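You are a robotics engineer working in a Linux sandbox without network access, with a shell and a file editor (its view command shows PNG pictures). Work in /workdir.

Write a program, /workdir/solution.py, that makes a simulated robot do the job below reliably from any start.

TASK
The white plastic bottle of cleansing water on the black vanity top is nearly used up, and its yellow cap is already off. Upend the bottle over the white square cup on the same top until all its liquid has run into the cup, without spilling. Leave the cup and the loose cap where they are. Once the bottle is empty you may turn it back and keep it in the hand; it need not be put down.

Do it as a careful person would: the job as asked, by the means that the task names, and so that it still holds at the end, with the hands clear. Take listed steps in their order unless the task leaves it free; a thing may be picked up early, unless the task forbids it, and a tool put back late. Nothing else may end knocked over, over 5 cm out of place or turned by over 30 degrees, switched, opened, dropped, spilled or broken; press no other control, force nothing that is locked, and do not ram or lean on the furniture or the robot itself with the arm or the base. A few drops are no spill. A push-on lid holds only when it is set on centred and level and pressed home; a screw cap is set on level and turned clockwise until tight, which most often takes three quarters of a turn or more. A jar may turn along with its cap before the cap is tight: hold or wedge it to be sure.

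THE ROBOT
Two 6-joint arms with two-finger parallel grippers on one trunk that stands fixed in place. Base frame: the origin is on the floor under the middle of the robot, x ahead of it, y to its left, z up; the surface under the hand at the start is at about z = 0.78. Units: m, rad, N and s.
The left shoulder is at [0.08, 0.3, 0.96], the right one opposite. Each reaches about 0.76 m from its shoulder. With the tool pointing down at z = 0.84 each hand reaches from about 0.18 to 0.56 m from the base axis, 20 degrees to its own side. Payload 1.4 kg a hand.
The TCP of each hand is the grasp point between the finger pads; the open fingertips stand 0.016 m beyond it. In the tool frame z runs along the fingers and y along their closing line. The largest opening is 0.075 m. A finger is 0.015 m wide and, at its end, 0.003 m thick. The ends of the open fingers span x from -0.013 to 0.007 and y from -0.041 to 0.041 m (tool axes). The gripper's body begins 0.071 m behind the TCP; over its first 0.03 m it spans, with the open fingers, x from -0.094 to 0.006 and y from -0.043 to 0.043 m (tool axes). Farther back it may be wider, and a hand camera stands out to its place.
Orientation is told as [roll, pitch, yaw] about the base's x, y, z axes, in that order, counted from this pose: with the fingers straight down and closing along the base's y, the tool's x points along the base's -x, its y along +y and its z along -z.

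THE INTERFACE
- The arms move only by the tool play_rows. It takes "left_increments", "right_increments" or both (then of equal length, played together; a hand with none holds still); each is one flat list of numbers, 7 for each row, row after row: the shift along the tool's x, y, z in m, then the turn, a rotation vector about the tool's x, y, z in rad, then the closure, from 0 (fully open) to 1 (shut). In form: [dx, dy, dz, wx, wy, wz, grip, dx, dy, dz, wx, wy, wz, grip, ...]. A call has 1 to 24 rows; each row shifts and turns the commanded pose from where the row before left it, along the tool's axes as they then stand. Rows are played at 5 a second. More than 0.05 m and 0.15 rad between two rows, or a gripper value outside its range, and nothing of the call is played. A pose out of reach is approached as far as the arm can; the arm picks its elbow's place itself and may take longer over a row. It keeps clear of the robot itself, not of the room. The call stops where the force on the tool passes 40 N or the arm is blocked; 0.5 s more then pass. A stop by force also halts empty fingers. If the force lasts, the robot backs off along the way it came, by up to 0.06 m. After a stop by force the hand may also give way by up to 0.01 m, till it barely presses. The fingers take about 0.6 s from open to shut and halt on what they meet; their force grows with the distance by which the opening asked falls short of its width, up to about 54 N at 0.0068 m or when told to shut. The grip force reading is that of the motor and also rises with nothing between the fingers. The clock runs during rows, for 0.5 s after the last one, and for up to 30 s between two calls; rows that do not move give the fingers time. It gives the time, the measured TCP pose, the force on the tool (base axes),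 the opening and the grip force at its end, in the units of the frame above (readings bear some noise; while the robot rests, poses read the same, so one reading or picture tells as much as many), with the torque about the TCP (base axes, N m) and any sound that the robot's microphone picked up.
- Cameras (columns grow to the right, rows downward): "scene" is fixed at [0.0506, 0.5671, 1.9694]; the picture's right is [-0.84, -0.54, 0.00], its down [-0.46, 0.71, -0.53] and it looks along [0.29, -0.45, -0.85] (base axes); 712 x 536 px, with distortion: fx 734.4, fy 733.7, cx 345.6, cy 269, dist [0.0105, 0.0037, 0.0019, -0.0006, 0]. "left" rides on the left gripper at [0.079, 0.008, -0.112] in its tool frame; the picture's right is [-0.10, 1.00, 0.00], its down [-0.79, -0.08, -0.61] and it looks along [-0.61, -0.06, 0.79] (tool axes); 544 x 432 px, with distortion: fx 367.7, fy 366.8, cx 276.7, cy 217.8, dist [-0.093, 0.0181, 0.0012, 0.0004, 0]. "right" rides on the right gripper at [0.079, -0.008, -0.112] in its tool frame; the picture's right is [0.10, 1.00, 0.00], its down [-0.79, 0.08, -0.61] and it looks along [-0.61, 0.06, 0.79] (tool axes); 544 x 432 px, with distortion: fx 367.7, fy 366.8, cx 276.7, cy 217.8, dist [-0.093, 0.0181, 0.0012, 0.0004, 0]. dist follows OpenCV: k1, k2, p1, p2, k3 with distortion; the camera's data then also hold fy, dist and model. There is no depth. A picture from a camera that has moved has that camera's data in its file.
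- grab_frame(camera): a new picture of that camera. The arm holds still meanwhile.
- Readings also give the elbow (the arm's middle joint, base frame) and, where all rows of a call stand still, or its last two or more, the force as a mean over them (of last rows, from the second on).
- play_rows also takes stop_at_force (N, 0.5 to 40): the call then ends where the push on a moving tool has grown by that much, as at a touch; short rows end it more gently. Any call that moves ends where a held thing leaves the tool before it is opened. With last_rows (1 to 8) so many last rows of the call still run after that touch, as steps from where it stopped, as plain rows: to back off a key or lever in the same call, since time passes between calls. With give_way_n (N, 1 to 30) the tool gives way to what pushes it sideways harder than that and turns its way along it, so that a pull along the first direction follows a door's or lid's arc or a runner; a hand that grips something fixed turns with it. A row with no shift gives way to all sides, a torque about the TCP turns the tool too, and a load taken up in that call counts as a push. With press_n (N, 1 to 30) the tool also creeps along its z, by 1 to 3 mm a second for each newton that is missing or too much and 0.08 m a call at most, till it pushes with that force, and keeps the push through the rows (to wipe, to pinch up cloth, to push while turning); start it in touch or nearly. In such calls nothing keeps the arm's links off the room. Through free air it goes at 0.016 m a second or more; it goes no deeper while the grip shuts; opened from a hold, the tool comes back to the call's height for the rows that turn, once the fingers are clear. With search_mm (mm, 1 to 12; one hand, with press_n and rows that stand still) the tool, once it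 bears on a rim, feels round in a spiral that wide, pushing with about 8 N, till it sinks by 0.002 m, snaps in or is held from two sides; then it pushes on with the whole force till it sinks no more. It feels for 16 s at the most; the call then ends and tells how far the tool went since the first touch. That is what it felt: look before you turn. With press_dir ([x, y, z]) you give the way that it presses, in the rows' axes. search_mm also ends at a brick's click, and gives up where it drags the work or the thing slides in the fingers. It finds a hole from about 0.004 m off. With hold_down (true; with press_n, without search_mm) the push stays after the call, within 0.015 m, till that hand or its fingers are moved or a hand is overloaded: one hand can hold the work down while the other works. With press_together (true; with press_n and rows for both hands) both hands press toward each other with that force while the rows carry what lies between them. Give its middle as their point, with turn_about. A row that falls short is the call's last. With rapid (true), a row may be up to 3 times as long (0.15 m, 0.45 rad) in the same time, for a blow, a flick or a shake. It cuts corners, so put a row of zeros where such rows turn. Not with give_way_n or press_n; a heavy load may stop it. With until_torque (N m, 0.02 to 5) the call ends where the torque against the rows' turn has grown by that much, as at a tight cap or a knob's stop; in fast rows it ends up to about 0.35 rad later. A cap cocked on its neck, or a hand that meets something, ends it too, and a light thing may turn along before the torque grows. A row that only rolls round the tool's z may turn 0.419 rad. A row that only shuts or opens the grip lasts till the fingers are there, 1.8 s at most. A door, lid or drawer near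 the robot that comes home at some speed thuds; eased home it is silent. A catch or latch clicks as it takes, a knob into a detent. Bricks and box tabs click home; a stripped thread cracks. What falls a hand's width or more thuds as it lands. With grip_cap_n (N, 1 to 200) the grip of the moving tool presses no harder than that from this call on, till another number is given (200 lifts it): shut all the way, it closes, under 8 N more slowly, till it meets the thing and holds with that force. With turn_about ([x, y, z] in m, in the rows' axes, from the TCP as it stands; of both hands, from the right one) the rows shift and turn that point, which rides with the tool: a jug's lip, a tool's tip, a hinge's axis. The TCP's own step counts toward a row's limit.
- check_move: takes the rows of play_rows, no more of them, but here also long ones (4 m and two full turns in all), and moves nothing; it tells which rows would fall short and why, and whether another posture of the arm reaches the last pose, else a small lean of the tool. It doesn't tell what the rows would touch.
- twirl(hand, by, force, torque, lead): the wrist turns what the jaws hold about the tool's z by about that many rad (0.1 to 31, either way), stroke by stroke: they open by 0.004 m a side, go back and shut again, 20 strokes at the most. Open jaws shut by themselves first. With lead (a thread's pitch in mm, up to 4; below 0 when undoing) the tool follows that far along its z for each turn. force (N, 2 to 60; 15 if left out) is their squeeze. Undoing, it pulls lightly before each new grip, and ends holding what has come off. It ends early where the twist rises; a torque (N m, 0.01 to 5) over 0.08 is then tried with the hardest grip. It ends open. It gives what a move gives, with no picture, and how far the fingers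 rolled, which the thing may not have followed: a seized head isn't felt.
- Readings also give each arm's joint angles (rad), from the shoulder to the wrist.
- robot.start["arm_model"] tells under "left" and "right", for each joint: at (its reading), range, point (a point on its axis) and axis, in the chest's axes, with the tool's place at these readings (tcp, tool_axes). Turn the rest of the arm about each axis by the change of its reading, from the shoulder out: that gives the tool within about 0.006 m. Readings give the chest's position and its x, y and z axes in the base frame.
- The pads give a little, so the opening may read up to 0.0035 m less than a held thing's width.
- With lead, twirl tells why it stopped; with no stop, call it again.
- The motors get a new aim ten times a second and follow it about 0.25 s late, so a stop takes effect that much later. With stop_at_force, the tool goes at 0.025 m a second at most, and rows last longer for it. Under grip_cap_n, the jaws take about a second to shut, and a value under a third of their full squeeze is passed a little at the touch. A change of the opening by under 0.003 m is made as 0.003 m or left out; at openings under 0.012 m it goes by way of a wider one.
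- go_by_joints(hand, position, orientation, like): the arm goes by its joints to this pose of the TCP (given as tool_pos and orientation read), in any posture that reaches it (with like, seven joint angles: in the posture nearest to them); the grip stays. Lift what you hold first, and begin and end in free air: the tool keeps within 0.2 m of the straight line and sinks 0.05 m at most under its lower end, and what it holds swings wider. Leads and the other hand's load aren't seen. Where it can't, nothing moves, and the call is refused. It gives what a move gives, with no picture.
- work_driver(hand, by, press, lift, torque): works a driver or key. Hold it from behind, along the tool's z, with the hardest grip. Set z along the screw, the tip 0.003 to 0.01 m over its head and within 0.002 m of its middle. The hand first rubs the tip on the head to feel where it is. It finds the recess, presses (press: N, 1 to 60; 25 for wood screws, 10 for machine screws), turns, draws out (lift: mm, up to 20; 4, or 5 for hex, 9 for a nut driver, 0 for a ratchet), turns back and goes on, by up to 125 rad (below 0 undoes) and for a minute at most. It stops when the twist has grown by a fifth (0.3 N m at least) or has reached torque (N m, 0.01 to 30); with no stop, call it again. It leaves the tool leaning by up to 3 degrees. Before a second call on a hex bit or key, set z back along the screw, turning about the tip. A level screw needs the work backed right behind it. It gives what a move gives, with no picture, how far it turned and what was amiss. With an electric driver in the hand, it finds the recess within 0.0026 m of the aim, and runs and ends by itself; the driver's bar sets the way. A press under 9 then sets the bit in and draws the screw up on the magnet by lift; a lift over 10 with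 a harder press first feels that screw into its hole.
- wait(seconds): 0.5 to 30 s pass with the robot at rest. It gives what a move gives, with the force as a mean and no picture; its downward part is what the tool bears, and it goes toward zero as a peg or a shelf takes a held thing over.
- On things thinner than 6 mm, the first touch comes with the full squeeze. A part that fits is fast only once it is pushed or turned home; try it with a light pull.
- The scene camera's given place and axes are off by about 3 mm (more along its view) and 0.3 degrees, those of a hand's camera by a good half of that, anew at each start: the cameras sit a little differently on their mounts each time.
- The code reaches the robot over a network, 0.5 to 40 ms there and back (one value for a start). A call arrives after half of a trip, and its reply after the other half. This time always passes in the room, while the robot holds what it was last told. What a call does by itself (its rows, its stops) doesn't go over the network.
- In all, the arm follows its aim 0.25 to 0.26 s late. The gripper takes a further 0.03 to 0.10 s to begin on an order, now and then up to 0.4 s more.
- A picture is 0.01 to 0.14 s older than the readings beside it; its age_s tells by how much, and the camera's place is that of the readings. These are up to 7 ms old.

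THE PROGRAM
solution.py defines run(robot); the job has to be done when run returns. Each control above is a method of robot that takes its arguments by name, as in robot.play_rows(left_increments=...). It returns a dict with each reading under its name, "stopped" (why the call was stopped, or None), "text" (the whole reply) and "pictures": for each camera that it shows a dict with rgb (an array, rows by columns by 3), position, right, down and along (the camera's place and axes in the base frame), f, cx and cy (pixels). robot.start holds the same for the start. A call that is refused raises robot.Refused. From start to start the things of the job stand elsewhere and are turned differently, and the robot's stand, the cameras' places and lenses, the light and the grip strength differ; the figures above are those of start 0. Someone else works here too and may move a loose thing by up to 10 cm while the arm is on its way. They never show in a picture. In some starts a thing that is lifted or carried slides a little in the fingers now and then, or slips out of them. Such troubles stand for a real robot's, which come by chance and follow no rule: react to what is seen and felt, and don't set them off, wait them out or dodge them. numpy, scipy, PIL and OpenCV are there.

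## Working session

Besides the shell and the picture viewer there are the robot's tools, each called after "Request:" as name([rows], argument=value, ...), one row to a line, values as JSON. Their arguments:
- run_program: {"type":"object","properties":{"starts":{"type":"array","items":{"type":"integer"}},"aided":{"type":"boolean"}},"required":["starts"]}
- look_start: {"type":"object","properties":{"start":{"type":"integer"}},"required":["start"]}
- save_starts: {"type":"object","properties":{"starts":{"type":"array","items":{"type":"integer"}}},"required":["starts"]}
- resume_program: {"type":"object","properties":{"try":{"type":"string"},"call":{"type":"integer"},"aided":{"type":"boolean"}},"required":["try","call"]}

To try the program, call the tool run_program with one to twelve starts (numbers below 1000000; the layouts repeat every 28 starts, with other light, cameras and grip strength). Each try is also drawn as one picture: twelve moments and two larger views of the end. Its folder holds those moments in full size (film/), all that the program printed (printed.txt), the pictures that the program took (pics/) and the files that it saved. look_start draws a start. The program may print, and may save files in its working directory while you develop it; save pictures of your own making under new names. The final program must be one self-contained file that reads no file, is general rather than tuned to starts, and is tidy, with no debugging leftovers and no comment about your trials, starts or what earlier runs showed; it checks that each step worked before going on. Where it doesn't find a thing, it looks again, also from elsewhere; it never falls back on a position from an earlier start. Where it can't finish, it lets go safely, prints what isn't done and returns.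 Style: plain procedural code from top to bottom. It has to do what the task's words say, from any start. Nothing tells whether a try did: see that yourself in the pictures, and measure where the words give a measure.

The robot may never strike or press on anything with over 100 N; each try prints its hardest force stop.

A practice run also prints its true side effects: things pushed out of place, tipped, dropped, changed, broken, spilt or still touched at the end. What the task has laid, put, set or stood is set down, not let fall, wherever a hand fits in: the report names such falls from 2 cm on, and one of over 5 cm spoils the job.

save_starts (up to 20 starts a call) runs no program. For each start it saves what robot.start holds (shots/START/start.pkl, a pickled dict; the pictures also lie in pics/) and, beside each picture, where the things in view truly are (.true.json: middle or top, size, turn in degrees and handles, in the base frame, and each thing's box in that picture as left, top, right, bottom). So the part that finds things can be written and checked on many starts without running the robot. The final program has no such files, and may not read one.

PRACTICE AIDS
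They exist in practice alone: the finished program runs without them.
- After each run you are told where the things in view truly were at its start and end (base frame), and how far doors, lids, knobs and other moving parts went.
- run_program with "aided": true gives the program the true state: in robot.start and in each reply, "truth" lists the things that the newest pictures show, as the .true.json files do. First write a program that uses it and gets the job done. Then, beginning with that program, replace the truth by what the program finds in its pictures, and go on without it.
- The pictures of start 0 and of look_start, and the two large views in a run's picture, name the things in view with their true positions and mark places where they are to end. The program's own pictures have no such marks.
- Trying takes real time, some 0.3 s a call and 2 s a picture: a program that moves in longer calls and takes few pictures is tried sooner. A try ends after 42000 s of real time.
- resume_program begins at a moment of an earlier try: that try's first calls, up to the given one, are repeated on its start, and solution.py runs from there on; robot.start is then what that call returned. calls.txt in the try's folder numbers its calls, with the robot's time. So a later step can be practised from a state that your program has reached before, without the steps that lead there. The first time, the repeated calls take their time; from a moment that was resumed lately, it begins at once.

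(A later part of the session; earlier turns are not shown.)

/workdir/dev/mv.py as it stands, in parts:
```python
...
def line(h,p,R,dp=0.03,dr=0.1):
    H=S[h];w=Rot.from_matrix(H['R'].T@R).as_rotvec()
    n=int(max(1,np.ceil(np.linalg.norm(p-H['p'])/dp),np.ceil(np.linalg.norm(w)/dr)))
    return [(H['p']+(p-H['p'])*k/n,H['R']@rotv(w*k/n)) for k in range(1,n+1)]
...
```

Request:
resume_program(try="runs/030_start105", call=90, aided=true)

```text
start 105: the program ran to its end; ended at 152 s after 13 calls; force stops 0; side effects: none; picture: runs/031_start105/film.png
truly, at the start (base frame, m): micellar water bottle middle [0.544, -0.107, 0.846], turned -44.0 degrees; square cup middle [0.601, 0.049, 0.826], turned 148.0 degrees; blush palette lid middle [0.504, -0.275, 0.662], turned to -0.0 degrees (shut 0.0, open 130.0); wide vanity drawer middle [0.572, -0.357, 0.682], slid to 0.024 (shut 0.0, open 0.281); contour palette lid middle [0.513, -0.425, 0.662], turned to -0.0 degrees (shut 0.0, open 130.0); glass plate middle [0.657, -0.509, 0.782], turned -88.0 degrees; water jug middle [0.56, 0.66, 0.83], turned -70.0 degrees; lid middle [0.74, -0.09, 0.789], turned -90.0 degrees; top vanity drawer middle [0.592, -0.018, 0.653], slid to 0.0 (shut 0.0, open 0.281); rinsing bowl middle [0.385, 0.735, 0.825], turned -90.0 degrees
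truly, at the end (base frame, m): micellar water bottle middle [0.546, -0.114, 0.971], turned -55.0 degrees; square cup middle [0.601, 0.049, 0.826], turned 148.0 degrees; lid middle [0.74, -0.09, 0.789], turned -90.0 degrees; serum cap middle [0.84, -0.139, 0.906], turned -90.0 degrees; night cream cap middle [0.844, -0.089, 0.891], turned -90.0 degrees; eye pencil middle [0.848, 0.006, 1.026], turned -90.0 degrees; blush stick cap middle [0.846, -0.023, 0.897], turned -90.0 degrees; serum bottle middle [0.84, -0.139, 0.857], turned -90.0 degrees; night cream jar middle [0.844, -0.089, 0.852], turned -90.0 degrees; trinket box middle [0.875, -0.117, 0.996], turned -90.0 degrees; brow pencil cap middle [0.866, -0.075, 1.063], turned -90.0 degrees; top vanity drawer middle [0.592, -0.018, 0.653], slid to 0.0 (shut 0.0, open 0.281); trinket box lid middle [0.875, -0.117, 1.029], turned to -0.0 degrees (shut 0.0, open 95.0); blush stick middle [0.846, -0.023, 0.856], turned -90.0 degrees; pencil tub middle [0.875, -0.021, 1.007], turned -90.0 degrees; cosmetics rack middle [0.877, -0.008, 1.025], turned -90.0 degrees
truly, parts that move: blush palette lid turns from 0 (shut) to 130 (open) degrees: -0 at the start, -0 to -0 on the way, -0 at the end; wide vanity drawer slides from 0 (shut) to 281 (open) mm: 24 at the start, 24 to 24 on the way, 24 at the end; contour palette lid turns from 0 (shut) to 130 (open) degrees: -0 at the start, -0 to -0 on the way, -0 at the end; top vanity drawer slides from 0 (shut) to 281 (open) mm: 0 at the start, 0 to 0 on the way, 0 at the end; palette lid turns from 0 (shut) to 130 (open) degrees: -0 at the start, -0 to -0 on the way, -0 at the end; trinket box lid turns from 0 (shut) to 95 (open) degrees: -0 at the start, -0 to -0 on the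 way, -0 at the end
```

```bash
cd /workdir && cp final_v1.py solution.py; cat runs/031_start105/out.txt; ls runs/031_start105/pics | grep png | tail -8 | tr '\n' ' '
```

```text
133.4 [0.5357, -0.1087, 0.9838] [-0.201, -1.213, -0.478] w0.0448 f16.1 [([0.548, -0.114, 0.971], 11, -56.0)]
134.4 [0.5357, -0.1086, 0.9837] [-0.199, -1.213, -0.478] w0.0448 f16.2 [([0.548, -0.114, 0.971], 11, -56.0)]
135.4 [0.5357, -0.1086, 0.9837] [-0.199, -1.213, -0.478] w0.0448 f16.6 [([0.548, -0.114, 0.971], 11, -56.0)]
136.9 [0.5367, -0.1074, 0.9841] [-0.205, -1.213, -0.471] w0.0448 f16.6 [([0.548, -0.114, 0.971], 11, -56.0)]
139.4 [0.5355, -0.1086, 0.984] [-0.199, -1.213, -0.474] w0.0448 f16.0 [([0.548, -0.114, 0.971], 11, -55.0)]
144.0 [0.5358, -0.1092, 0.9848] [-0.21, -1.217, -0.464] w0.0448 f15.5 [([0.547, -0.115, 0.972], 12, -55.0)]
152.5 [0.5344, -0.1084, 0.9833] [-0.201, -1.209, -0.475] w0.0448 f15.4 [([0.546, -0.114, 0.971], 11, -55.0)]109_left.png 111_left.png 113_left.png 116_left.png 118_left.png 120_left.png 123_left.png 
```

```bash
cd /workdir && python - <<'E'
import cv2,glob,numpy as np
F=['runs/030_start105/pics/046_left.png','runs/030_start105/pics/101_left.png','runs/031_start105/pics/109_left.png','runs/031_start105/pics/123_left.png']
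ims=[]
for f in F:
    im=cv2.imread(f)
    for y in (100,200,300):cv2.line(im,(120,y),(420,y),(0,255,0),1)
    cv2.putText(im,f[-12:-9],(125,25),0,.9,(0,255,255),2);ims.append(im[:,110:430])
cv2.imwrite('pics/v.png',np.hstack(ims))
E
```

```text
(no output)
```

View /workdir/pics/v.png

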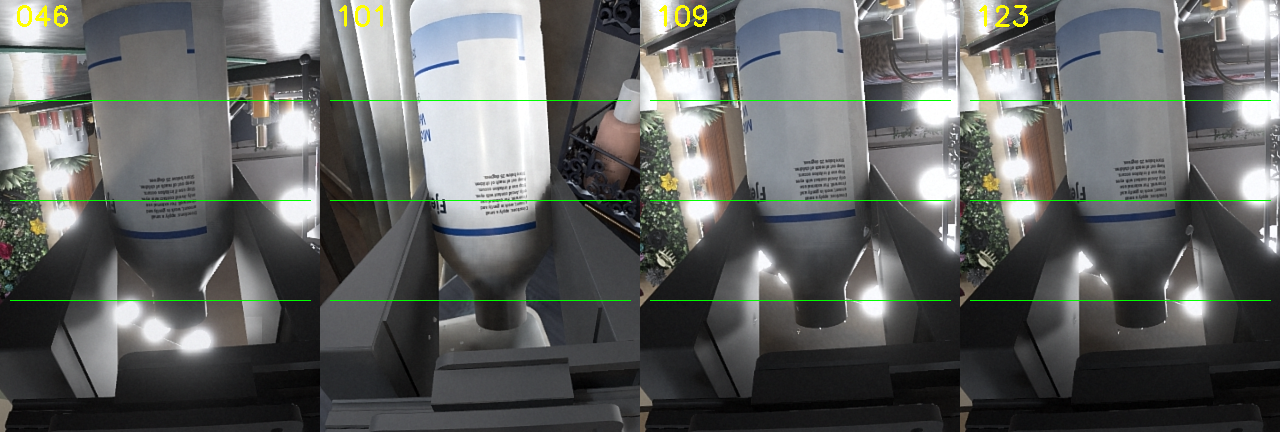

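```bash
cd /workdir; md5sum solution.py final_v1.py; wc -l src/*; cat src/p7_steps.py
```

```text
7cf4cef8ab226a1cde04d577805c4b34  solution.py
7cf4cef8ab226a1cde04d577805c4b34  final_v1.py
  156 src/p1_head.py
  286 src/p2_vision.py
   74 src/p3_calib.py
   83 src/p4_motion.py
  219 src/p5_find.py
  183 src/p6_plan.py
  230 src/p7_steps.py
 1231 total


# ---------------------------------------------------------------- the steps

GRASP_ANGLES = {"bottle": ((20, 28, 36), range(-70, 71, 5)),                     # pitches and swings, in degrees
                "fallen bottle": ((-40, -48, -30, -20, -10, 0, 10, 20, 30), (0, -6, 6))}
GRIP_FORCE = 20.0
FLOW_TILTS = (89 * DEG, 120 * DEG)
DRAIN_SECONDS = 8.0


def choose_grasp(job):
    """The best way to take the bottle, of those after which the same arm can pour."""
    pitches, swings = GRASP_ANGLES[job["stand"]["bottle"]["shape"]]
    for pitch in np.array(pitches) * DEG:
        options = []
        for arm in job["arms"].values():
            grasps = cheapest_first(plan_grasp(job, arm, swing * DEG, pitch) for swing in swings)
            pours = cheapest_first(plan_pour(job, arm, grasps[0]["held"], way) for way in POUR_WAYS) if grasps else []
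            if pours:
                options.append({**grasps[0], "cost": grasps[0]["cost"] + pours[0]["cost"]})
        if options:
            return cheapest_first(options)[0]
    raise RuntimeError("neither hand can take the bottle and upend it over the cup")


def watch(job, arm, target):
    """Turn the other hand's camera to the target."""
    watcher = job["arms"][OTHER[arm["hand"]]]
    q = watch_posture(watcher, target + THING_MIDDLE)
    if q is not None:
        move(job, watcher, [q])


def reach_for_bottle(job):
    """Bring an open hand round the bottle, looking on the way. Gives the plan, or None if a thing was moved."""
    plan = choose_grasp(job)
    arm = plan["arm"]
    watch(job, arm, np.mean([stand["place"][:3] for stand in job["stand"].values()], axis=0))
    arm["grip"] = 0.0
    for leg, speed in (("look", 0.16), ("before", 0.1), ("reach", 0.05)):
        move(job, arm, plan[leg], speed)
        if leg != "look":
            settle(job, arm)
        if has_moved(job, look(job, *HANDS, "scene"), None if leg == "reach" else "bottle"):
            return None
        plan = plan_grasp(job, arm, plan["swing"], plan["pitch"])
        if plan is None:
            return None
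    return plan


def close_on_bottle(job, arm):
    """Shut the fingers until they have come to rest on the bottle and squeeze it."""
    width = job["reply"][arm["hand"] + "_gripper_width"]
    for _ in range(4):
        set_grip(job, arm, 1.0, grip_cap_n=GRIP_FORCE)
        before, width = width, job["reply"][arm["hand"] + "_gripper_width"]
        squeeze = job["reply"][arm["hand"] + "_gripper_force"]
        if before - width < 0.005 and 0.038 < width < 0.052 and squeeze > GRIP_FORCE / 2:
            return
    raise RuntimeError("the fingers did not close on the bottle")


def take_bottle(job):
    """Grip the bottle and lift it. Gives the arm that holds it."""
    for _ in range(5):
        plan = reach_for_bottle(job)
        if plan:
            break
        withdraw(job)
    else:
        raise RuntimeError("the things don't stay in place")
    arm = plan["arm"]
    move(job, arm, plan["reach"][-1:], 0.05)
    settle(job, arm)
    close_on_bottle(job, arm)
    tool = true_tool(arm, read_joints(job["reply"], arm["hand"]))
    stand = job["stand"].pop("bottle")
    if stand["shape"] == "fallen bottle":
        print("The bottle lay on its side, so some liquid may have run out on the top.")
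    arm["held"] = between_pads(seen_from(tool, resting(stand["shape"], stand["place"])))
    note_label(arm, look(job, arm["hand"])[0])
    arm["stood"], arm["lifted"] = compose(tool, arm["held"]), plan["lift"][-1]
    move(job, arm, plan["lift"], 0.08)
    watch(job, arm, job["stand"]["cup"]["place"][:3])
    return arm


def carry_to_cup(job, arm):
    """Bring the bottle over the cup, tilted but not yet pouring. Gives the stages that upend it from there."""
    stages = None
    for _ in range(6):
        views = look(job, arm["hand"], OTHER[arm["hand"]], "scene")
        changes = has_slid(job, arm, views), has_moved(job, views, "cup" if stages else None)
        if stages and not any(changes):
            return stages
        for plan in cheapest_first(plan_pour(job, arm, arm["held"], way) for way in POUR_WAYS):
            way = plan_carry(job, arm, arm["held"], arm["q"], plan["ready"])
            if way:
                break
        else:
            raise RuntimeError("the hand can't upend the bottle where the cup stands")
        move(job, arm, way, 0.12, 0.4)
        settle(job, arm)
        stages = plan["stages"]
    raise RuntimeError("the cup or the bottle doesn't stay in place")


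def cup_is_gone(job, arm, view):
    """Whether the other hand's view shows no cup in that part of its place which this hand doesn't hide."""
    body = np.array(list(itertools.product((-0.094, 0.008), (-0.05, 0.05), (-0.056, -0.2))))
    parts = [body, finger_corners(HELD_WIDTH, 1), finger_corners(HELD_WIDTH, -1), *load_parts(arm)]
    camera, tool = view_pose(job, view), true_tool(arm, read_joints(job["reply"], arm["hand"]))
    free = view["free"] & (1 - covered(view, seen_from(tool, camera), parts, 0))
    cup = seen_from(camera, resting("cup", job["stand"]["cup"]["place"]))
    fit = fit_outline({**view, "free": free, "edges": view["edges"] * free[..., None]}, "cup", cup, 0.008)
    if fit is None:
        return False
    expected, seen = (foot + axes @ THING_MIDDLE for foot, axes in (cup, fit["pose"]))
    return fit["score"] < 0.3 or np.linalg.norm(np.cross(unit(seen), expected)) > 0.007


def next_leg(job, arm, stages):
    """The postures to pass without a halt: the next stage, or all those in which the liquid runs."""
    leg = []
    for stage in stages:
        q = pour_posture(job, arm, arm["held"], stage)
        if q is None or clearance(job, arm, [q], arm["held"]) < 0.003:
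            break
        leg.append(q)
        if not FLOW_TILTS[0] < tilt_of(arm, q, arm["held"]) < FLOW_TILTS[1]:
            break
    return leg


def pour(job, arm, stages):
    """Upend the bottle, let it drain and turn it back. Notes whether it was emptied.

    The hands look after each stage, but not while the liquid runs: a trickle scatters more than a stream.
    Where the cup seems gone, the bottle is turned back for a full look, which then has the last word.
    """
    cup, passed = job["stand"]["cup"], [arm["q"]]
    try:
        while leg := next_leg(job, arm, stages[len(passed) - 1:]):
            speeds = (0.15, 0.3) if len(leg) > 1 else (0.04, 0.09)
            move(job, arm, leg, *speeds)
            passed += leg
            trim(job, arm)
            views = look(job, arm["hand"], OTHER[arm["hand"]])
            follow_bottle(arm, views[0])
            if not cup.get("rechecked") and cup_is_gone(job, arm, views[1]):
                cup["rechecked"] = True
                return
        job["reply"] = job["robot"].wait(seconds=DRAIN_SECONDS)
        check_hold(job, arm)
        follow_bottle(arm, look(job, arm["hand"])[0])
        job["emptied"] = tilt_of(arm, read_joints(job["reply"], arm["hand"]), arm["held"]) > EMPTY_TILT
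    finally:
        if arm["held"]:
            move(job, arm, passed[::-1], 0.1, 0.4)


def empty_bottle(job):
    """The whole job, from the first look until the empty bottle is held upright, away from the cup."""
    find_things(job)
    arm = take_bottle(job)
    for _ in range(3):
        pour(job, arm, carry_to_cup(job, arm))
        if job["emptied"]:
            way = plan_carry(job, arm, arm["held"], arm["q"], arm["lifted"])
            if way:
                move(job, arm, way[:-1], 0.12, 0.4)
            return
    raise RuntimeError("the bottle could not be upended far enough")


def put_down(job, arm):
    """Put the bottle back where it was, or as near there as the cup allows, and let go."""
    follow_bottle(arm, look(job, arm["hand"])[0])
    for shift in sorted(itertools.product((0, -0.03, 0.03), (0, -0.03, 0.03), [0]), key=np.linalg.norm):
        foot, axes = arm["stood"][0] + shift, arm["stood"][1]
        poses = [*lift_poses((foot, axes))[::-1], (foot + 0.026 * UP, axes), (foot - 0.002 * UP, axes)]
        down = [solve_hold(arm, pose, arm["held"], arm["lifted"]) for pose in poses]
        if any(q is None for q in down) or clearance(job, arm, down[:-1], arm["held"]) < 0.012:
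            continue
        way = plan_carry(job, arm, arm["held"], arm["q"], down[0])
        if way:
            move(job, arm, way + down[1:-1], 0.1, 0.4)
            settle(job, arm)
            move(job, arm, down[-1:], 0.02)
            arm["held"] = None
            set_grip(job, arm, 0.0)
            return
    raise RuntimeError("there is no free place to put the bottle down")


def withdraw(job):
    """Open the hands, raise them over the things and bring them back to where they wait."""
    for arm in job["arms"].values():
        if arm["held"]:
            put_down(job, arm)
        if np.abs(arm["q"] - watch_posture(arm))[:3].max() > 0.3:
            set_grip(job, arm, 0.0)
            centres, radii = arm_balls(arm, arm["q"], hand_balls(None))
            q = raised(arm, arm["q"], max(TOP_Z + BOTTLE_HEIGHT + 0.025 - (centres[:, 2] - radii).min(), 0))
            move(job, arm, [arm["q"] - [0, 0.25, 0, 0, 0, 0] if q is None else q], 0.1)
            arm["trim"] = np.zeros(6)
            move(job, arm, [watch_posture(arm)])


def run(robot):
    job = {"robot": robot, "reply": robot.start, "arms": {hand: make_arm(robot.start, hand) for hand in HANDS},
           "scene_errors": np.zeros(6), "stands": [], "pairs": [], "emptied": False}
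    for _ in range(5):
        try:
            empty_bottle(job)
            print("Done: the bottle was upended over the cup and has drained.")
            return
        except (RuntimeError, robot.Refused) as trouble:
            print("Trouble:", trouble)
        try:
            withdraw(job)
        except (RuntimeError, robot.Refused) as trouble:
            print("Trouble while drawing back:", trouble)
            break
        if job["emptied"]:
            break
    print("The bottle is empty, but it did not stay in the hand." if job["emptied"]
          else "Not done: the bottle has not been emptied into the cup.")
```

```bash
cd /workdir; ls; ls tries 2>/dev/null | tail -30; cat mk.sh; cat dev/dbg.py; cat dev/x3.py
```

```text
__pycache__
dev
final_v1.py
lst.py
mk.sh
mont.py
pics
runs
shots
sm.py
solution.py
src
src_before_fallen
src_rescue_ok
start0
#!/bin/bash
cd /workdir; cat src/p*.py > dev/sol.py; cat dev/sol.py $1 > solution.py


# ======== development wrapper (not part of the final program)
import pickle as _pk, time as _tm, sys as _sys, traceback as _tb
np.set_printoptions(precision=1, suppress=True, linewidth=200)
_LOG=[];_S={};_OUT=[]
def _say(*a): _OUT.append(' '.join(str(x) for x in a))
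def _truth(r):
    T=r.get('truth')
    if T is None:return
    T=T.get('things',T) if isinstance(T,dict) else T
    for t in T:
        k={'micellar water bottle':'bottle','square cup':'cup'}.get(t['name'])
        if k:
            held=any(a['held'] for a in _S['job']['arms'].values()) if 'job' in _S else False
            if k in _S and not(held and k=='bottle') and np.linalg.norm(np.subtract(t['centre'],_S[k]['centre']))>.004:_say('!!TRUE MOVE',k,'call',len(_LOG),np.array(_S[k]['centre'])*1e3,np.array(t['centre'])*1e3,t.get('tilt'))
            _S[k]=t
class _P:
    def __init__(s,robot):s.robot=robot;s.start=s.r=robot.start;s.Refused=robot.Refused;_truth(s.start);s.n=0
    def _do(s,f,k):
        r=getattr(s.robot,f)(**k);s.r=r;s.n+=1;_truth(r)
        if r['stopped'] or any('out of reach' in x for x in r):_say('!!STOP',s.n,r['stopped'],[(x,r[x]) for x in r if 'out of reach' in x])
        if any('sound' in x or 'heard' in x for x in r):_say('!!SOUND',s.n,[(x,r[x]) for x in r if 'sound' in x or 'heard' in x])
        return r
    def play_rows(s,**k):return s._do('play_rows',k)
    def wait(s,**k):return s._do('wait',k)
    def grab_frame(s,camera):
        r=s.robot.grab_frame(camera=camera);s.n+=1;_truth(r);p=dict(r['pictures'][camera]);job=_S.get('job')
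        _LOG.append(dict(camera=camera,reply={k:v for k,v in s.r.items() if k not in('pictures','truth','text')},picture=p,truth={k:_S.get(k) for k in('bottle','cup')},n=s.n,
            state=None if job is None else dict(errors={h:a['errors'] for h,a in job['arms'].items()},held={h:a['held'] for h,a in job['arms'].items()},scene=job['scene_errors'],shapes={k:v['shape'] for k,v in job.get('stand',{}).items()},places={k:v['place'] for k,v in job.get('stand',{}).items()})))
        return r
def _wrap(name,after):
    f=globals()[name]
    def g(job,*a,**k):
        _S['job']=job;t=_tm.process_time()
        try:r=f(job,*a,**k)
        except Exception as e:_say('!!',name,repr(e));raise
        after(job,r,_tm.process_time()-t,*a);return r
    globals()[name]=g
def _err(job,n):
    return (job['stand'][n]['place'][:2]-_S[n]['centre'][:2])*1e3 if n in _S and n in job['stand'] else job['stand'][n]['place'][:2]*1e3
def _at(job):return f"[{job['robot'].n} t{job['reply']['time']:.0f}]"
def _a_locate(job,r,t,name,views):
    st=job['stand'].get(name)
    if not r:_say(_at(job),' locate',name,'NOT FOUND');return
    ss=[s for s in _S.get('last',[]) ]
    i=[k for k,x in enumerate(job['stands']) if x is st][0]
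    _say(_at(job),' locate',st['shape'],'#%d'%i,' '.join(f"{s['view']['camera'][0]}{s['score']:.2f}/{np.linalg.norm(misfit(job,s,resting(st['shape'],st['place']))):.1f}" for s in st['sightings'] if any(s['view'] is v for v in views)),f'{t:.1f}s')
_wrap('locate',_a_locate);_wrap('locate_again',_a_locate)
_wrap('adjust',lambda job,r,t:_say('  adjust',{n:_err(job,n) for n in job['stand']},f'{t:.1f}s'))
_wrap('find_rack',lambda job,r,t:_say('rack',r*1e3,{h:a['errors'][:6]/DEG for h,a in job['arms'].items()}))
_wrap('choose_grasp',lambda job,r,t:_say(_at(job),'GRASP',r['arm']['hand'],round(r['swing']/DEG),round(r['pitch']/DEG),round(r['cost'],1)))
_wrap('carry_to_cup',lambda job,r,t,arm:_say(_at(job),'POUR',r[0]/DEG,r[-1]/DEG,len(r)))
def _miss(job,arm):return (chain(arm,read_joints(job['reply'],arm['hand']))[0]-chain(arm,arm['q'])[0])*1e3
_wrap('settle',lambda job,r,t,arm:_say('  settled',_miss(job,arm)))
def _a_hand(arm,view,r):
    job=_S['job'];q=read_joints(job['reply'],arm['hand']);B=compose(true_tool(arm,q),arm['held']);lip,ax=lip_of(B);c=job['stand']['cup']['place']
    h=arm['held'];d=arm['slide']*SLIDE_SIZES
    x=f"{_at(job)} H tilt {tilt_of(arm,q,h)/DEG:.0f} lip {(lip-c[:3]-CUP_HEIGHT*UP)*1e3} miss {np.linalg.norm(_miss(job,arm)):.1f} slid {d[:2]*1e3} {d[2]/DEG:.1f} fit {arm.get('fit',0):.2f} w {job['reply'][arm['hand']+'_gripper_width']*1e3:.1f} {'SLID' if r else ''}"
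    if 'bottle' in _S and 'cup' in _S:x+=f" TRUE {_S['bottle'].get('tilt')} rel {((B[0]+ax*.066-c[:3])-(np.array(_S['bottle']['centre'])-np.r_[_S['cup']['centre'][:2],.78]))*1e3}"
    _say(x)
_hs=follow_bottle
def follow_bottle(arm,view):
    b=arm['held'];r=_hs(arm,view);_a_hand(arm,view,np.linalg.norm(change_between(b,arm["held"])*[1,1,1,.1,.1,.1])>.004)
    if not r:_say('!!UNSEEN in own view')
    return r
_sl=slide_by_label
def slide_by_label(arm,view):
    r=_sl(arm,view);arm['fit']=float(r is not None);return r
_cg=cup_is_gone
def cup_is_gone(job,arm,view):
    r=_cg(job,arm,view)
    if r:_say('!!CUP GONE',_at(job),_err(job,'cup'))
    return r
_PL=[]
_play=play
def play(job,arm,postures,**o):
    q0=arm['q'].copy();tr=arm['trim'].copy()
    try:_play(job,arm,postures,**o)
    finally:_PL.append(dict(hand=arm['hand'],q0=q0,path=np.array(postures),trim=tr,reached=read_joints(job['reply'],arm['hand']),held=arm['held'] is not None,n=job['robot'].n,t=job['reply']['time'],force=job['reply'][arm['hand']+'_wrist_force'],w=job['reply'][arm['hand']+'_gripper_width']))
_run=run
def run(robot):
    p=_P(robot);import builtins;out=[]
    globals()['print']=lambda *a:(_say('PRINT',*a),out.append(' '.join(map(str,a))))
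    try:
        _run(p)
        if 'extra' in globals():extra(_S['job'])
    except Exception:_say(_tb.format_exc());out.append('CRASH '+_tb.format_exc()[-200:])
    open('out.txt','w').write('\n'.join(_OUT)+'\n')
    _pk.dump(_PL,open('plays.pkl','wb'))
    for l in _LOG:l['picture']['rgb']=cv2.imencode('.png',np.ascontiguousarray(l['picture']['rgb']))[1]
    _pk.dump((robot.start,_LOG),open('log.pkl','wb'));builtins.print('|'.join(out)[:400])

def extra(job):
    for arm in job['arms'].values():
        if arm['held']:
            move(job,arm,[arm['lifted']],.1)
            look(job,OTHER[arm['hand']],'scene')
```

```bash
cd /workdir; cat src/p1_head.py src/p3_calib.py src/p4_motion.py
```

```text
"""Empty the bottle of cleansing water into the square cup.

1. Both hand cameras look over the vanity top. Their pictures calibrate the arms, whose
   joint readings are some degrees off, and show where the bottle and the cup stand.
2. One hand takes the bottle from the side, just under its shoulder. The other one watches.
3. It carries the bottle to the cup and upends it, with the lip low over the cup and the
   gripper above the stream. It lets it drain, turns it back and draws away.

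Each step is checked by looking. After any trouble the hands put down what they hold, draw
back and begin anew; a bottle that has fallen over is then picked up as it lies.
"""
import itertools

import cv2
import numpy as np
from scipy.ndimage import maximum_filter
from scipy.optimize import least_squares
from scipy.spatial.distance import cdist
from scipy.spatial.transform import Rotation

HANDS = ("left", "right")
OTHER = {"left": "right", "right": "left"}
UP = np.array([0.0, 0.0, 1.0])
DEG = np.pi / 180
ORIGIN = np.zeros(3), np.eye(3)

# The things (m). Their own frames have the origin in the middle of the foot and z up.
TOP_Z = 0.78
BOTTLE_PROFILE = [(0.0, 0.0203), (0.003, 0.0238), (0.007, 0.0245), (0.086, 0.0245),
                  (0.093, 0.023), (0.1116, 0.0113), (0.125, 0.0113)]    # height, radius
BOTTLE_HEIGHT, NECK_RADIUS = BOTTLE_PROFILE[-1]
BOTTLE_RADIUS = 0.0245
CUP_HEIGHT = 0.092
SEARCH_X, SEARCH_Y = (0.28, 0.82), (-0.36, 0.36)


# ---------------------------------------------------------------- kinematics

JOINTS = [0, 1, 3, 4, 5, 6]               # the six of the seven listed joints that move
FINGERS_DOWN = np.diag([-1.0, 1.0, -1.0])


def turn(vector):
    """The rotation matrix of a rotation vector."""
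    return Rotation.from_rotvec(vector).as_matrix()


def turn_between(start, end):
    """The rotation vector that takes the axes start to the axes end."""
    return Rotation.from_matrix(end @ start.T).as_rotvec()


def unit(vector):
    return vector / np.linalg.norm(vector, axis=-1, keepdims=True)


def read_tool(reply, hand):
    axes = Rotation.from_euler("xyz", reply[hand + "_orientation"]).as_matrix() @ FINGERS_DOWN
    return np.array(reply[hand + "_tool_pos"]), axes


def read_joints(reply, hand):
    return np.array(reply[hand + "_joint angles"])[JOINTS]


def read_camera(picture):
    axes = np.column_stack([picture["right"], picture["down"], picture["along"]])
    return np.array(picture["position"]), Rotation.from_matrix(axes).as_matrix()


def make_arm(start, hand):
    """An arm's geometry, what it was last told, and its errors (all zero as yet)."""
    model = start["arm_model"][hand]
    chest, chest_axes = np.array(start["chest position"]), np.array(start["chest axes"]).T
    tool, tool_axes = read_tool(start, hand)
    camera, camera_axes = read_camera(start["pictures"][hand])
    low, high = np.array(model["range"])[JOINTS].T
    return {"hand": hand, "side": 1 if hand == "left" else -1,
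            "at": np.array(model["at"])[JOINTS], "low": low, "high": high,
            "points": np.array(model["point"])[JOINTS] @ chest_axes.T + chest,
            "axes": unit(np.array(model["axis"])[JOINTS] @ chest_axes.T),
            "tcp": chest_axes @ model["tcp"] + chest,
            "tool_axes": Rotation.from_matrix(chest_axes @ np.array(model["tool_axes"]).T).as_matrix(),
            "camera": tool_axes.T @ (camera - tool), "camera_axes": tool_axes.T @ camera_axes,
            "q": read_joints(start, hand), "trim": np.zeros(6), "drag": np.zeros(6), "told": (tool, tool_axes),
            "grip": 0.0, "held": None,
            "errors": np.zeros(len(ARM_ERROR_SIZES)), "guess": np.zeros(len(ARM_ERROR_SIZES))}


def chain(arm, q):
    """The tool's place and axes, and each joint's point and axis, as the readings q tell them."""
    axes, shift = np.eye(3), np.zeros(3)
    points, directions = np.zeros((6, 3)), np.zeros((6, 3))
    for i, step in enumerate(turn(arm["axes"] * (q - arm["at"])[:, None])):
        points[i], directions[i] = axes @ arm["points"][i] + shift, axes @ arm["axes"][i]
        axes = axes @ step
        shift = points[i] - axes @ arm["points"][i]
    return axes @ arm["tcp"] + shift, axes @ arm["tool_axes"], points, directions


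# Likely sizes of an arm's errors: joint offsets, shift of the whole arm, shift and turn
# of its camera on the mount, and sag (rad for each m that the shoulder reaches out).
ARM_ERROR_SIZES = np.r_[np.array([0.6, 0.6, 0.6, 3.5, 3.0, 3.5]) * DEG, [0.002] * 3,
                        [0.0015] * 3, [0.2 * DEG] * 3, 0.015]
SCENE_ERROR_SIZES = np.r_[[0.004] * 3, [0.3 * DEG] * 3]


def true_chain(arm, q):
    """Like chain, with the arm's errors. The tool's place is read rightly in the start posture."""
    errors = arm["errors"]
    if arm.get("shift_of") is not errors:
        arm["shift_of"] = errors
        arm["shift"] = arm["tcp"] - chain(arm, arm["at"] + errors[:6])[0] + errors[6:9]
    offsets = errors[:6].copy()
    offsets[1] += errors[15] * 0.25 * (np.sin(q[1]) - np.sin(arm["at"][1]))
    tool, axes, points, directions = chain(arm, q + offsets)
    return tool + arm["shift"], axes, points + arm["shift"], directions


def true_tool(arm, q):
    return true_chain(arm, q)[:2]


def camera_on_tool(arm):
    return arm["camera"] + arm["errors"][9:12], turn(arm["errors"][12:15]) @ arm["camera_axes"]


def within_range(arm, q):
    """q, kept off the joints' stops and off the stretched-out elbow."""
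    q = np.clip(q, arm["low"] + 0.06, arm["high"] - 0.06)
    q[2] = max(q[2], 0.5)
    return q


def solve_pose(arm, place, axes, q):
    """Joint readings near q that truly put the tool at this pose, or None."""
    for _ in range(40):
        tool, tool_axes, points, directions = true_chain(arm, q)
        miss = np.r_[place - tool, 0.2 * turn_between(tool_axes, axes)]
        if np.linalg.norm(miss) < 1e-4:
            return q
        jacobian = np.hstack([np.cross(directions, tool - points), 0.2 * directions]).T
        step = np.linalg.solve(jacobian.T @ jacobian + 1e-5 * np.eye(6), jacobian.T @ miss)
        q = within_range(arm, q + step * min(1.0, 0.4 / np.abs(step).max()))
    return None


def raised(arm, q, height):
    tool, axes = true_tool(arm, q)
    return solve_pose(arm, tool + height * UP, axes, q)


def between(postures, count):
    """Postures along the straight joint paths through these, count on each leg."""
    legs = [np.linspace(a, b, count, endpoint=False) for a, b in zip(postures, postures[1:])]
    return np.vstack([*legs, postures[-1]])


# ---------------------------------------------------------------- calibration

def match_features(views):
    """For each two views, the rays (in each camera's frame) to the features that both show."""
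    detector = cv2.SIFT_create(nfeatures=1500, contrastThreshold=0.015)
    found = []
    for view in views:
        image = np.uint8(255 * (view["grey"] / view["grey"].max()) ** 0.8)
        spots, descriptors = detector.detectAndCompute(image, cv2.erode(view["free"], np.ones((9, 9), np.uint8)))
        if len(spots) > 1:
            lens = np.vstack([np.column_stack([np.diag(view["focal"]), view["centre"]]), UP])
            flat = cv2.undistortPoints(np.array([[s.pt] for s in spots]), lens, view["dist"])[:, 0]
            found.append((view, np.column_stack([flat, np.ones(len(flat))]), descriptors))
    pairs = []
    for (view_a, rays_a, described_a), (view_b, rays_b, described_b) in itertools.combinations(found, 2):
        matches = [best for best, second in cv2.BFMatcher().knnMatch(described_a, described_b, k=2)
                   if best.distance < 0.72 * second.distance]
        pairs.append((view_a, view_b, rays_a[[m.queryIdx for m in matches]], rays_b[[m.trainIdx for m in matches]]))
    return pairs


def rays_in_room(job, pair):
    """The first camera's place, the way from it to the second, and both cameras' rays in the base frame."""
    (place_a, axes_a), (place_b, axes_b) = view_pose(job, pair[0]), view_pose(job, pair[1])
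    return place_a, place_b - place_a, pair[2] @ axes_a.T, pair[3] @ axes_b.T


def calibrate_wrist(job, arm, pairs):
    """Find an arm's joint offsets roughly: the rays to one feature from several postures have to meet."""
    def misses(scaled, tolerance):
        arm["errors"] = np.r_[scaled, np.zeros(len(ARM_ERROR_SIZES) - 6)] * ARM_ERROR_SIZES
        rows = [1.5 * scaled]
        for pair in pairs:
            _, base, first, second = rays_in_room(job, pair)
            across = np.cross(base, first), np.cross(base, second)
            off_line = (across[0] * second).sum(axis=1) / np.linalg.norm(np.hstack(across), axis=1) / tolerance
            rows.append(off_line / np.hypot(1, off_line))
        return np.concatenate(rows)

    scaled = np.zeros(6)
    for tolerance in (0.033, 0.014, 0.0055):
        scaled = least_squares(misses, scaled, args=(tolerance,), max_nfev=30).x
    arm["errors"] = arm["guess"] = np.r_[0, 0, 0, scaled[3:], np.zeros(len(ARM_ERROR_SIZES) - 6)] * ARM_ERROR_SIZES


def tempered(miss):
    """A misfit that counts for less where it is too large to be noise."""
    return miss / (1 + miss @ miss / 16) ** 0.35


def adjust(job):
    """Fit the errors of arms and cameras, and the places of the things, to all sightings so far."""
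    arms, stands = list(job["arms"].values()), job["stands"]
    arm_sizes = np.minimum(ARM_ERROR_SIZES, 1.5 * DEG)
    sizes = np.r_[np.tile(arm_sizes, 2), SCENE_ERROR_SIZES, np.tile([0.1, 0.1, 0.002, 1.0], len(stands))]
    expected = np.concatenate([arm["guess"] for arm in arms] + [np.zeros(6)]
                              + [[*stand["place"][:2], TOP_Z, stand["place"][3]] for stand in stands])
    present = np.concatenate([arm["errors"] for arm in arms] + [job["scene_errors"]] + [s["place"] for s in stands])
    count = len(arm_sizes)

    def misses(scaled):
        values = expected + scaled * sizes
        arms[0]["errors"], arms[1]["errors"], job["scene_errors"], places = np.split(
            values, [count, 2 * count, 2 * count + 6])
        rows = [scaled]
        for stand, place in zip(stands, places.reshape(-1, 4)):
            stand["place"] = place
            pose = resting(stand["shape"], place)
            rows += [tempered(misfit(job, sighting, pose)) for sighting in stand["sightings"]]
        return np.concatenate(rows)

    misses(least_squares(misses, (present - expected) / sizes, max_nfev=8).x)


# ---------------------------------------------------------------- moving and looking

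FRICTION = np.array([0.002, 0.011, 0, 0, 0.003, 0])      # how far each joint rests short of its aim (rad)


def play(job, arm, postures, **options):
    """Play one row for each posture. Raises RuntimeError where they aren't followed or the bottle is lost."""
    hand = arm["hand"]
    for first in range(0, len(postures), 24):
        rows = []
        for q in postures[first:first + 24]:
            arm["drag"] = np.clip(arm["drag"] + np.clip((q - arm["q"]) / 0.003, -1, 1), -1, 1)
            (place, axes), (told, told_axes) = chain(arm, q + arm["trim"] + FRICTION * arm["drag"])[:2], arm["told"]
            rows += [*told_axes.T @ (place - told), *told_axes.T @ turn_between(told_axes, axes), arm["grip"]]
            arm["q"], arm["told"] = q, (place, axes)
        reply = job["robot"].play_rows(**{hand + "_increments": [float(value) for value in rows]}, **options)
        job["reply"] = reply
        trouble = reply["stopped"] or next((key for key in reply if "out of reach" in key), None)
        if trouble:
            arm["q"], arm["trim"], arm["drag"] = read_joints(reply, hand), np.zeros(6), np.zeros(6)
            arm["told"] = chain(arm, arm["q"])[:2]
        check_hold(job, arm)
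        if trouble:
            raise RuntimeError(f"the {hand} arm stopped short ({trouble})")


def check_hold(job, arm):
    if arm["held"] is not None and job["reply"][arm["hand"] + "_gripper_width"] < 0.036:
        arm["held"] = None
        raise RuntimeError("the bottle slipped out of the fingers")


def move(job, arm, postures, speed=0.16, turn_speed=0.55):
    """Go through the postures, at no more than speed (m/s) and turn_speed (rad/s), easing in and out."""
    path = between([arm["q"], *postures], 8)
    poses = [chain(arm, q)[:2] for q in path]
    lasts = [max(np.linalg.norm(b[0] - a[0]) / speed, np.linalg.norm(turn_between(a[1], b[1])) / turn_speed, 1e-6)
             for a, b in zip(poses, poses[1:])]
    clock = np.r_[0, np.cumsum(lasts)]
    paces = np.r_[0.4, np.ones(int(np.ceil(5 * clock[-1]))), 0.4, 0.0]
    times = np.cumsum(paces) / paces.sum() * clock[-1]
    play(job, arm, np.column_stack([np.interp(times, clock, angles) for angles in path.T]))


def trim(job, arm):
    """The soft joints come to rest beside their aim, so aim off from now on. Gives the tool's miss."""
    reached = read_joints(job["reply"], arm["hand"])
    trimmed = within_range(arm, arm["q"] + np.clip(arm["trim"] + 0.7 * (arm["q"] - reached), -0.03, 0.03))
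    arm["trim"] = trimmed - arm["q"]
    return np.linalg.norm(chain(arm, reached)[0] - chain(arm, arm["q"])[0])


def settle(job, arm):
    for _ in range(3):
        if trim(job, arm) < 0.0025:
            break
        play(job, arm, [arm["q"]] * 2)


def set_grip(job, arm, closure, **options):
    arm["grip"] = closure
    play(job, arm, [arm["q"]] * 7, **options)


def look(job, *cameras):
    return [make_view(job, c, job["robot"].grab_frame(camera=c)["pictures"][c]) for c in cameras]


def look_posture(arm, eye, target, roll=0.0):
    """The posture with the camera at eye and the target in the part of its picture clear of the fingers."""
    along = unit(np.subtract(target, eye))
    right = unit(np.cross(UP, along))
    camera, camera_axes = camera_on_tool(arm)
    axes = np.column_stack([right, np.cross(along, right), along])
    axes = axes @ turn([0, 0, roll]) @ turn([-0.27, 0, 0]) @ camera_axes.T
    return solve_pose(arm, eye - axes @ camera, axes, arm["at"])


def watch_posture(arm, target=(0.52, 0.0, 0.83)):
    """Where a hand waits out of the other's way, with the target in view."""
    return look_posture(arm, np.array([0.22, 0.36 * arm["side"], 1.14]), target)
```

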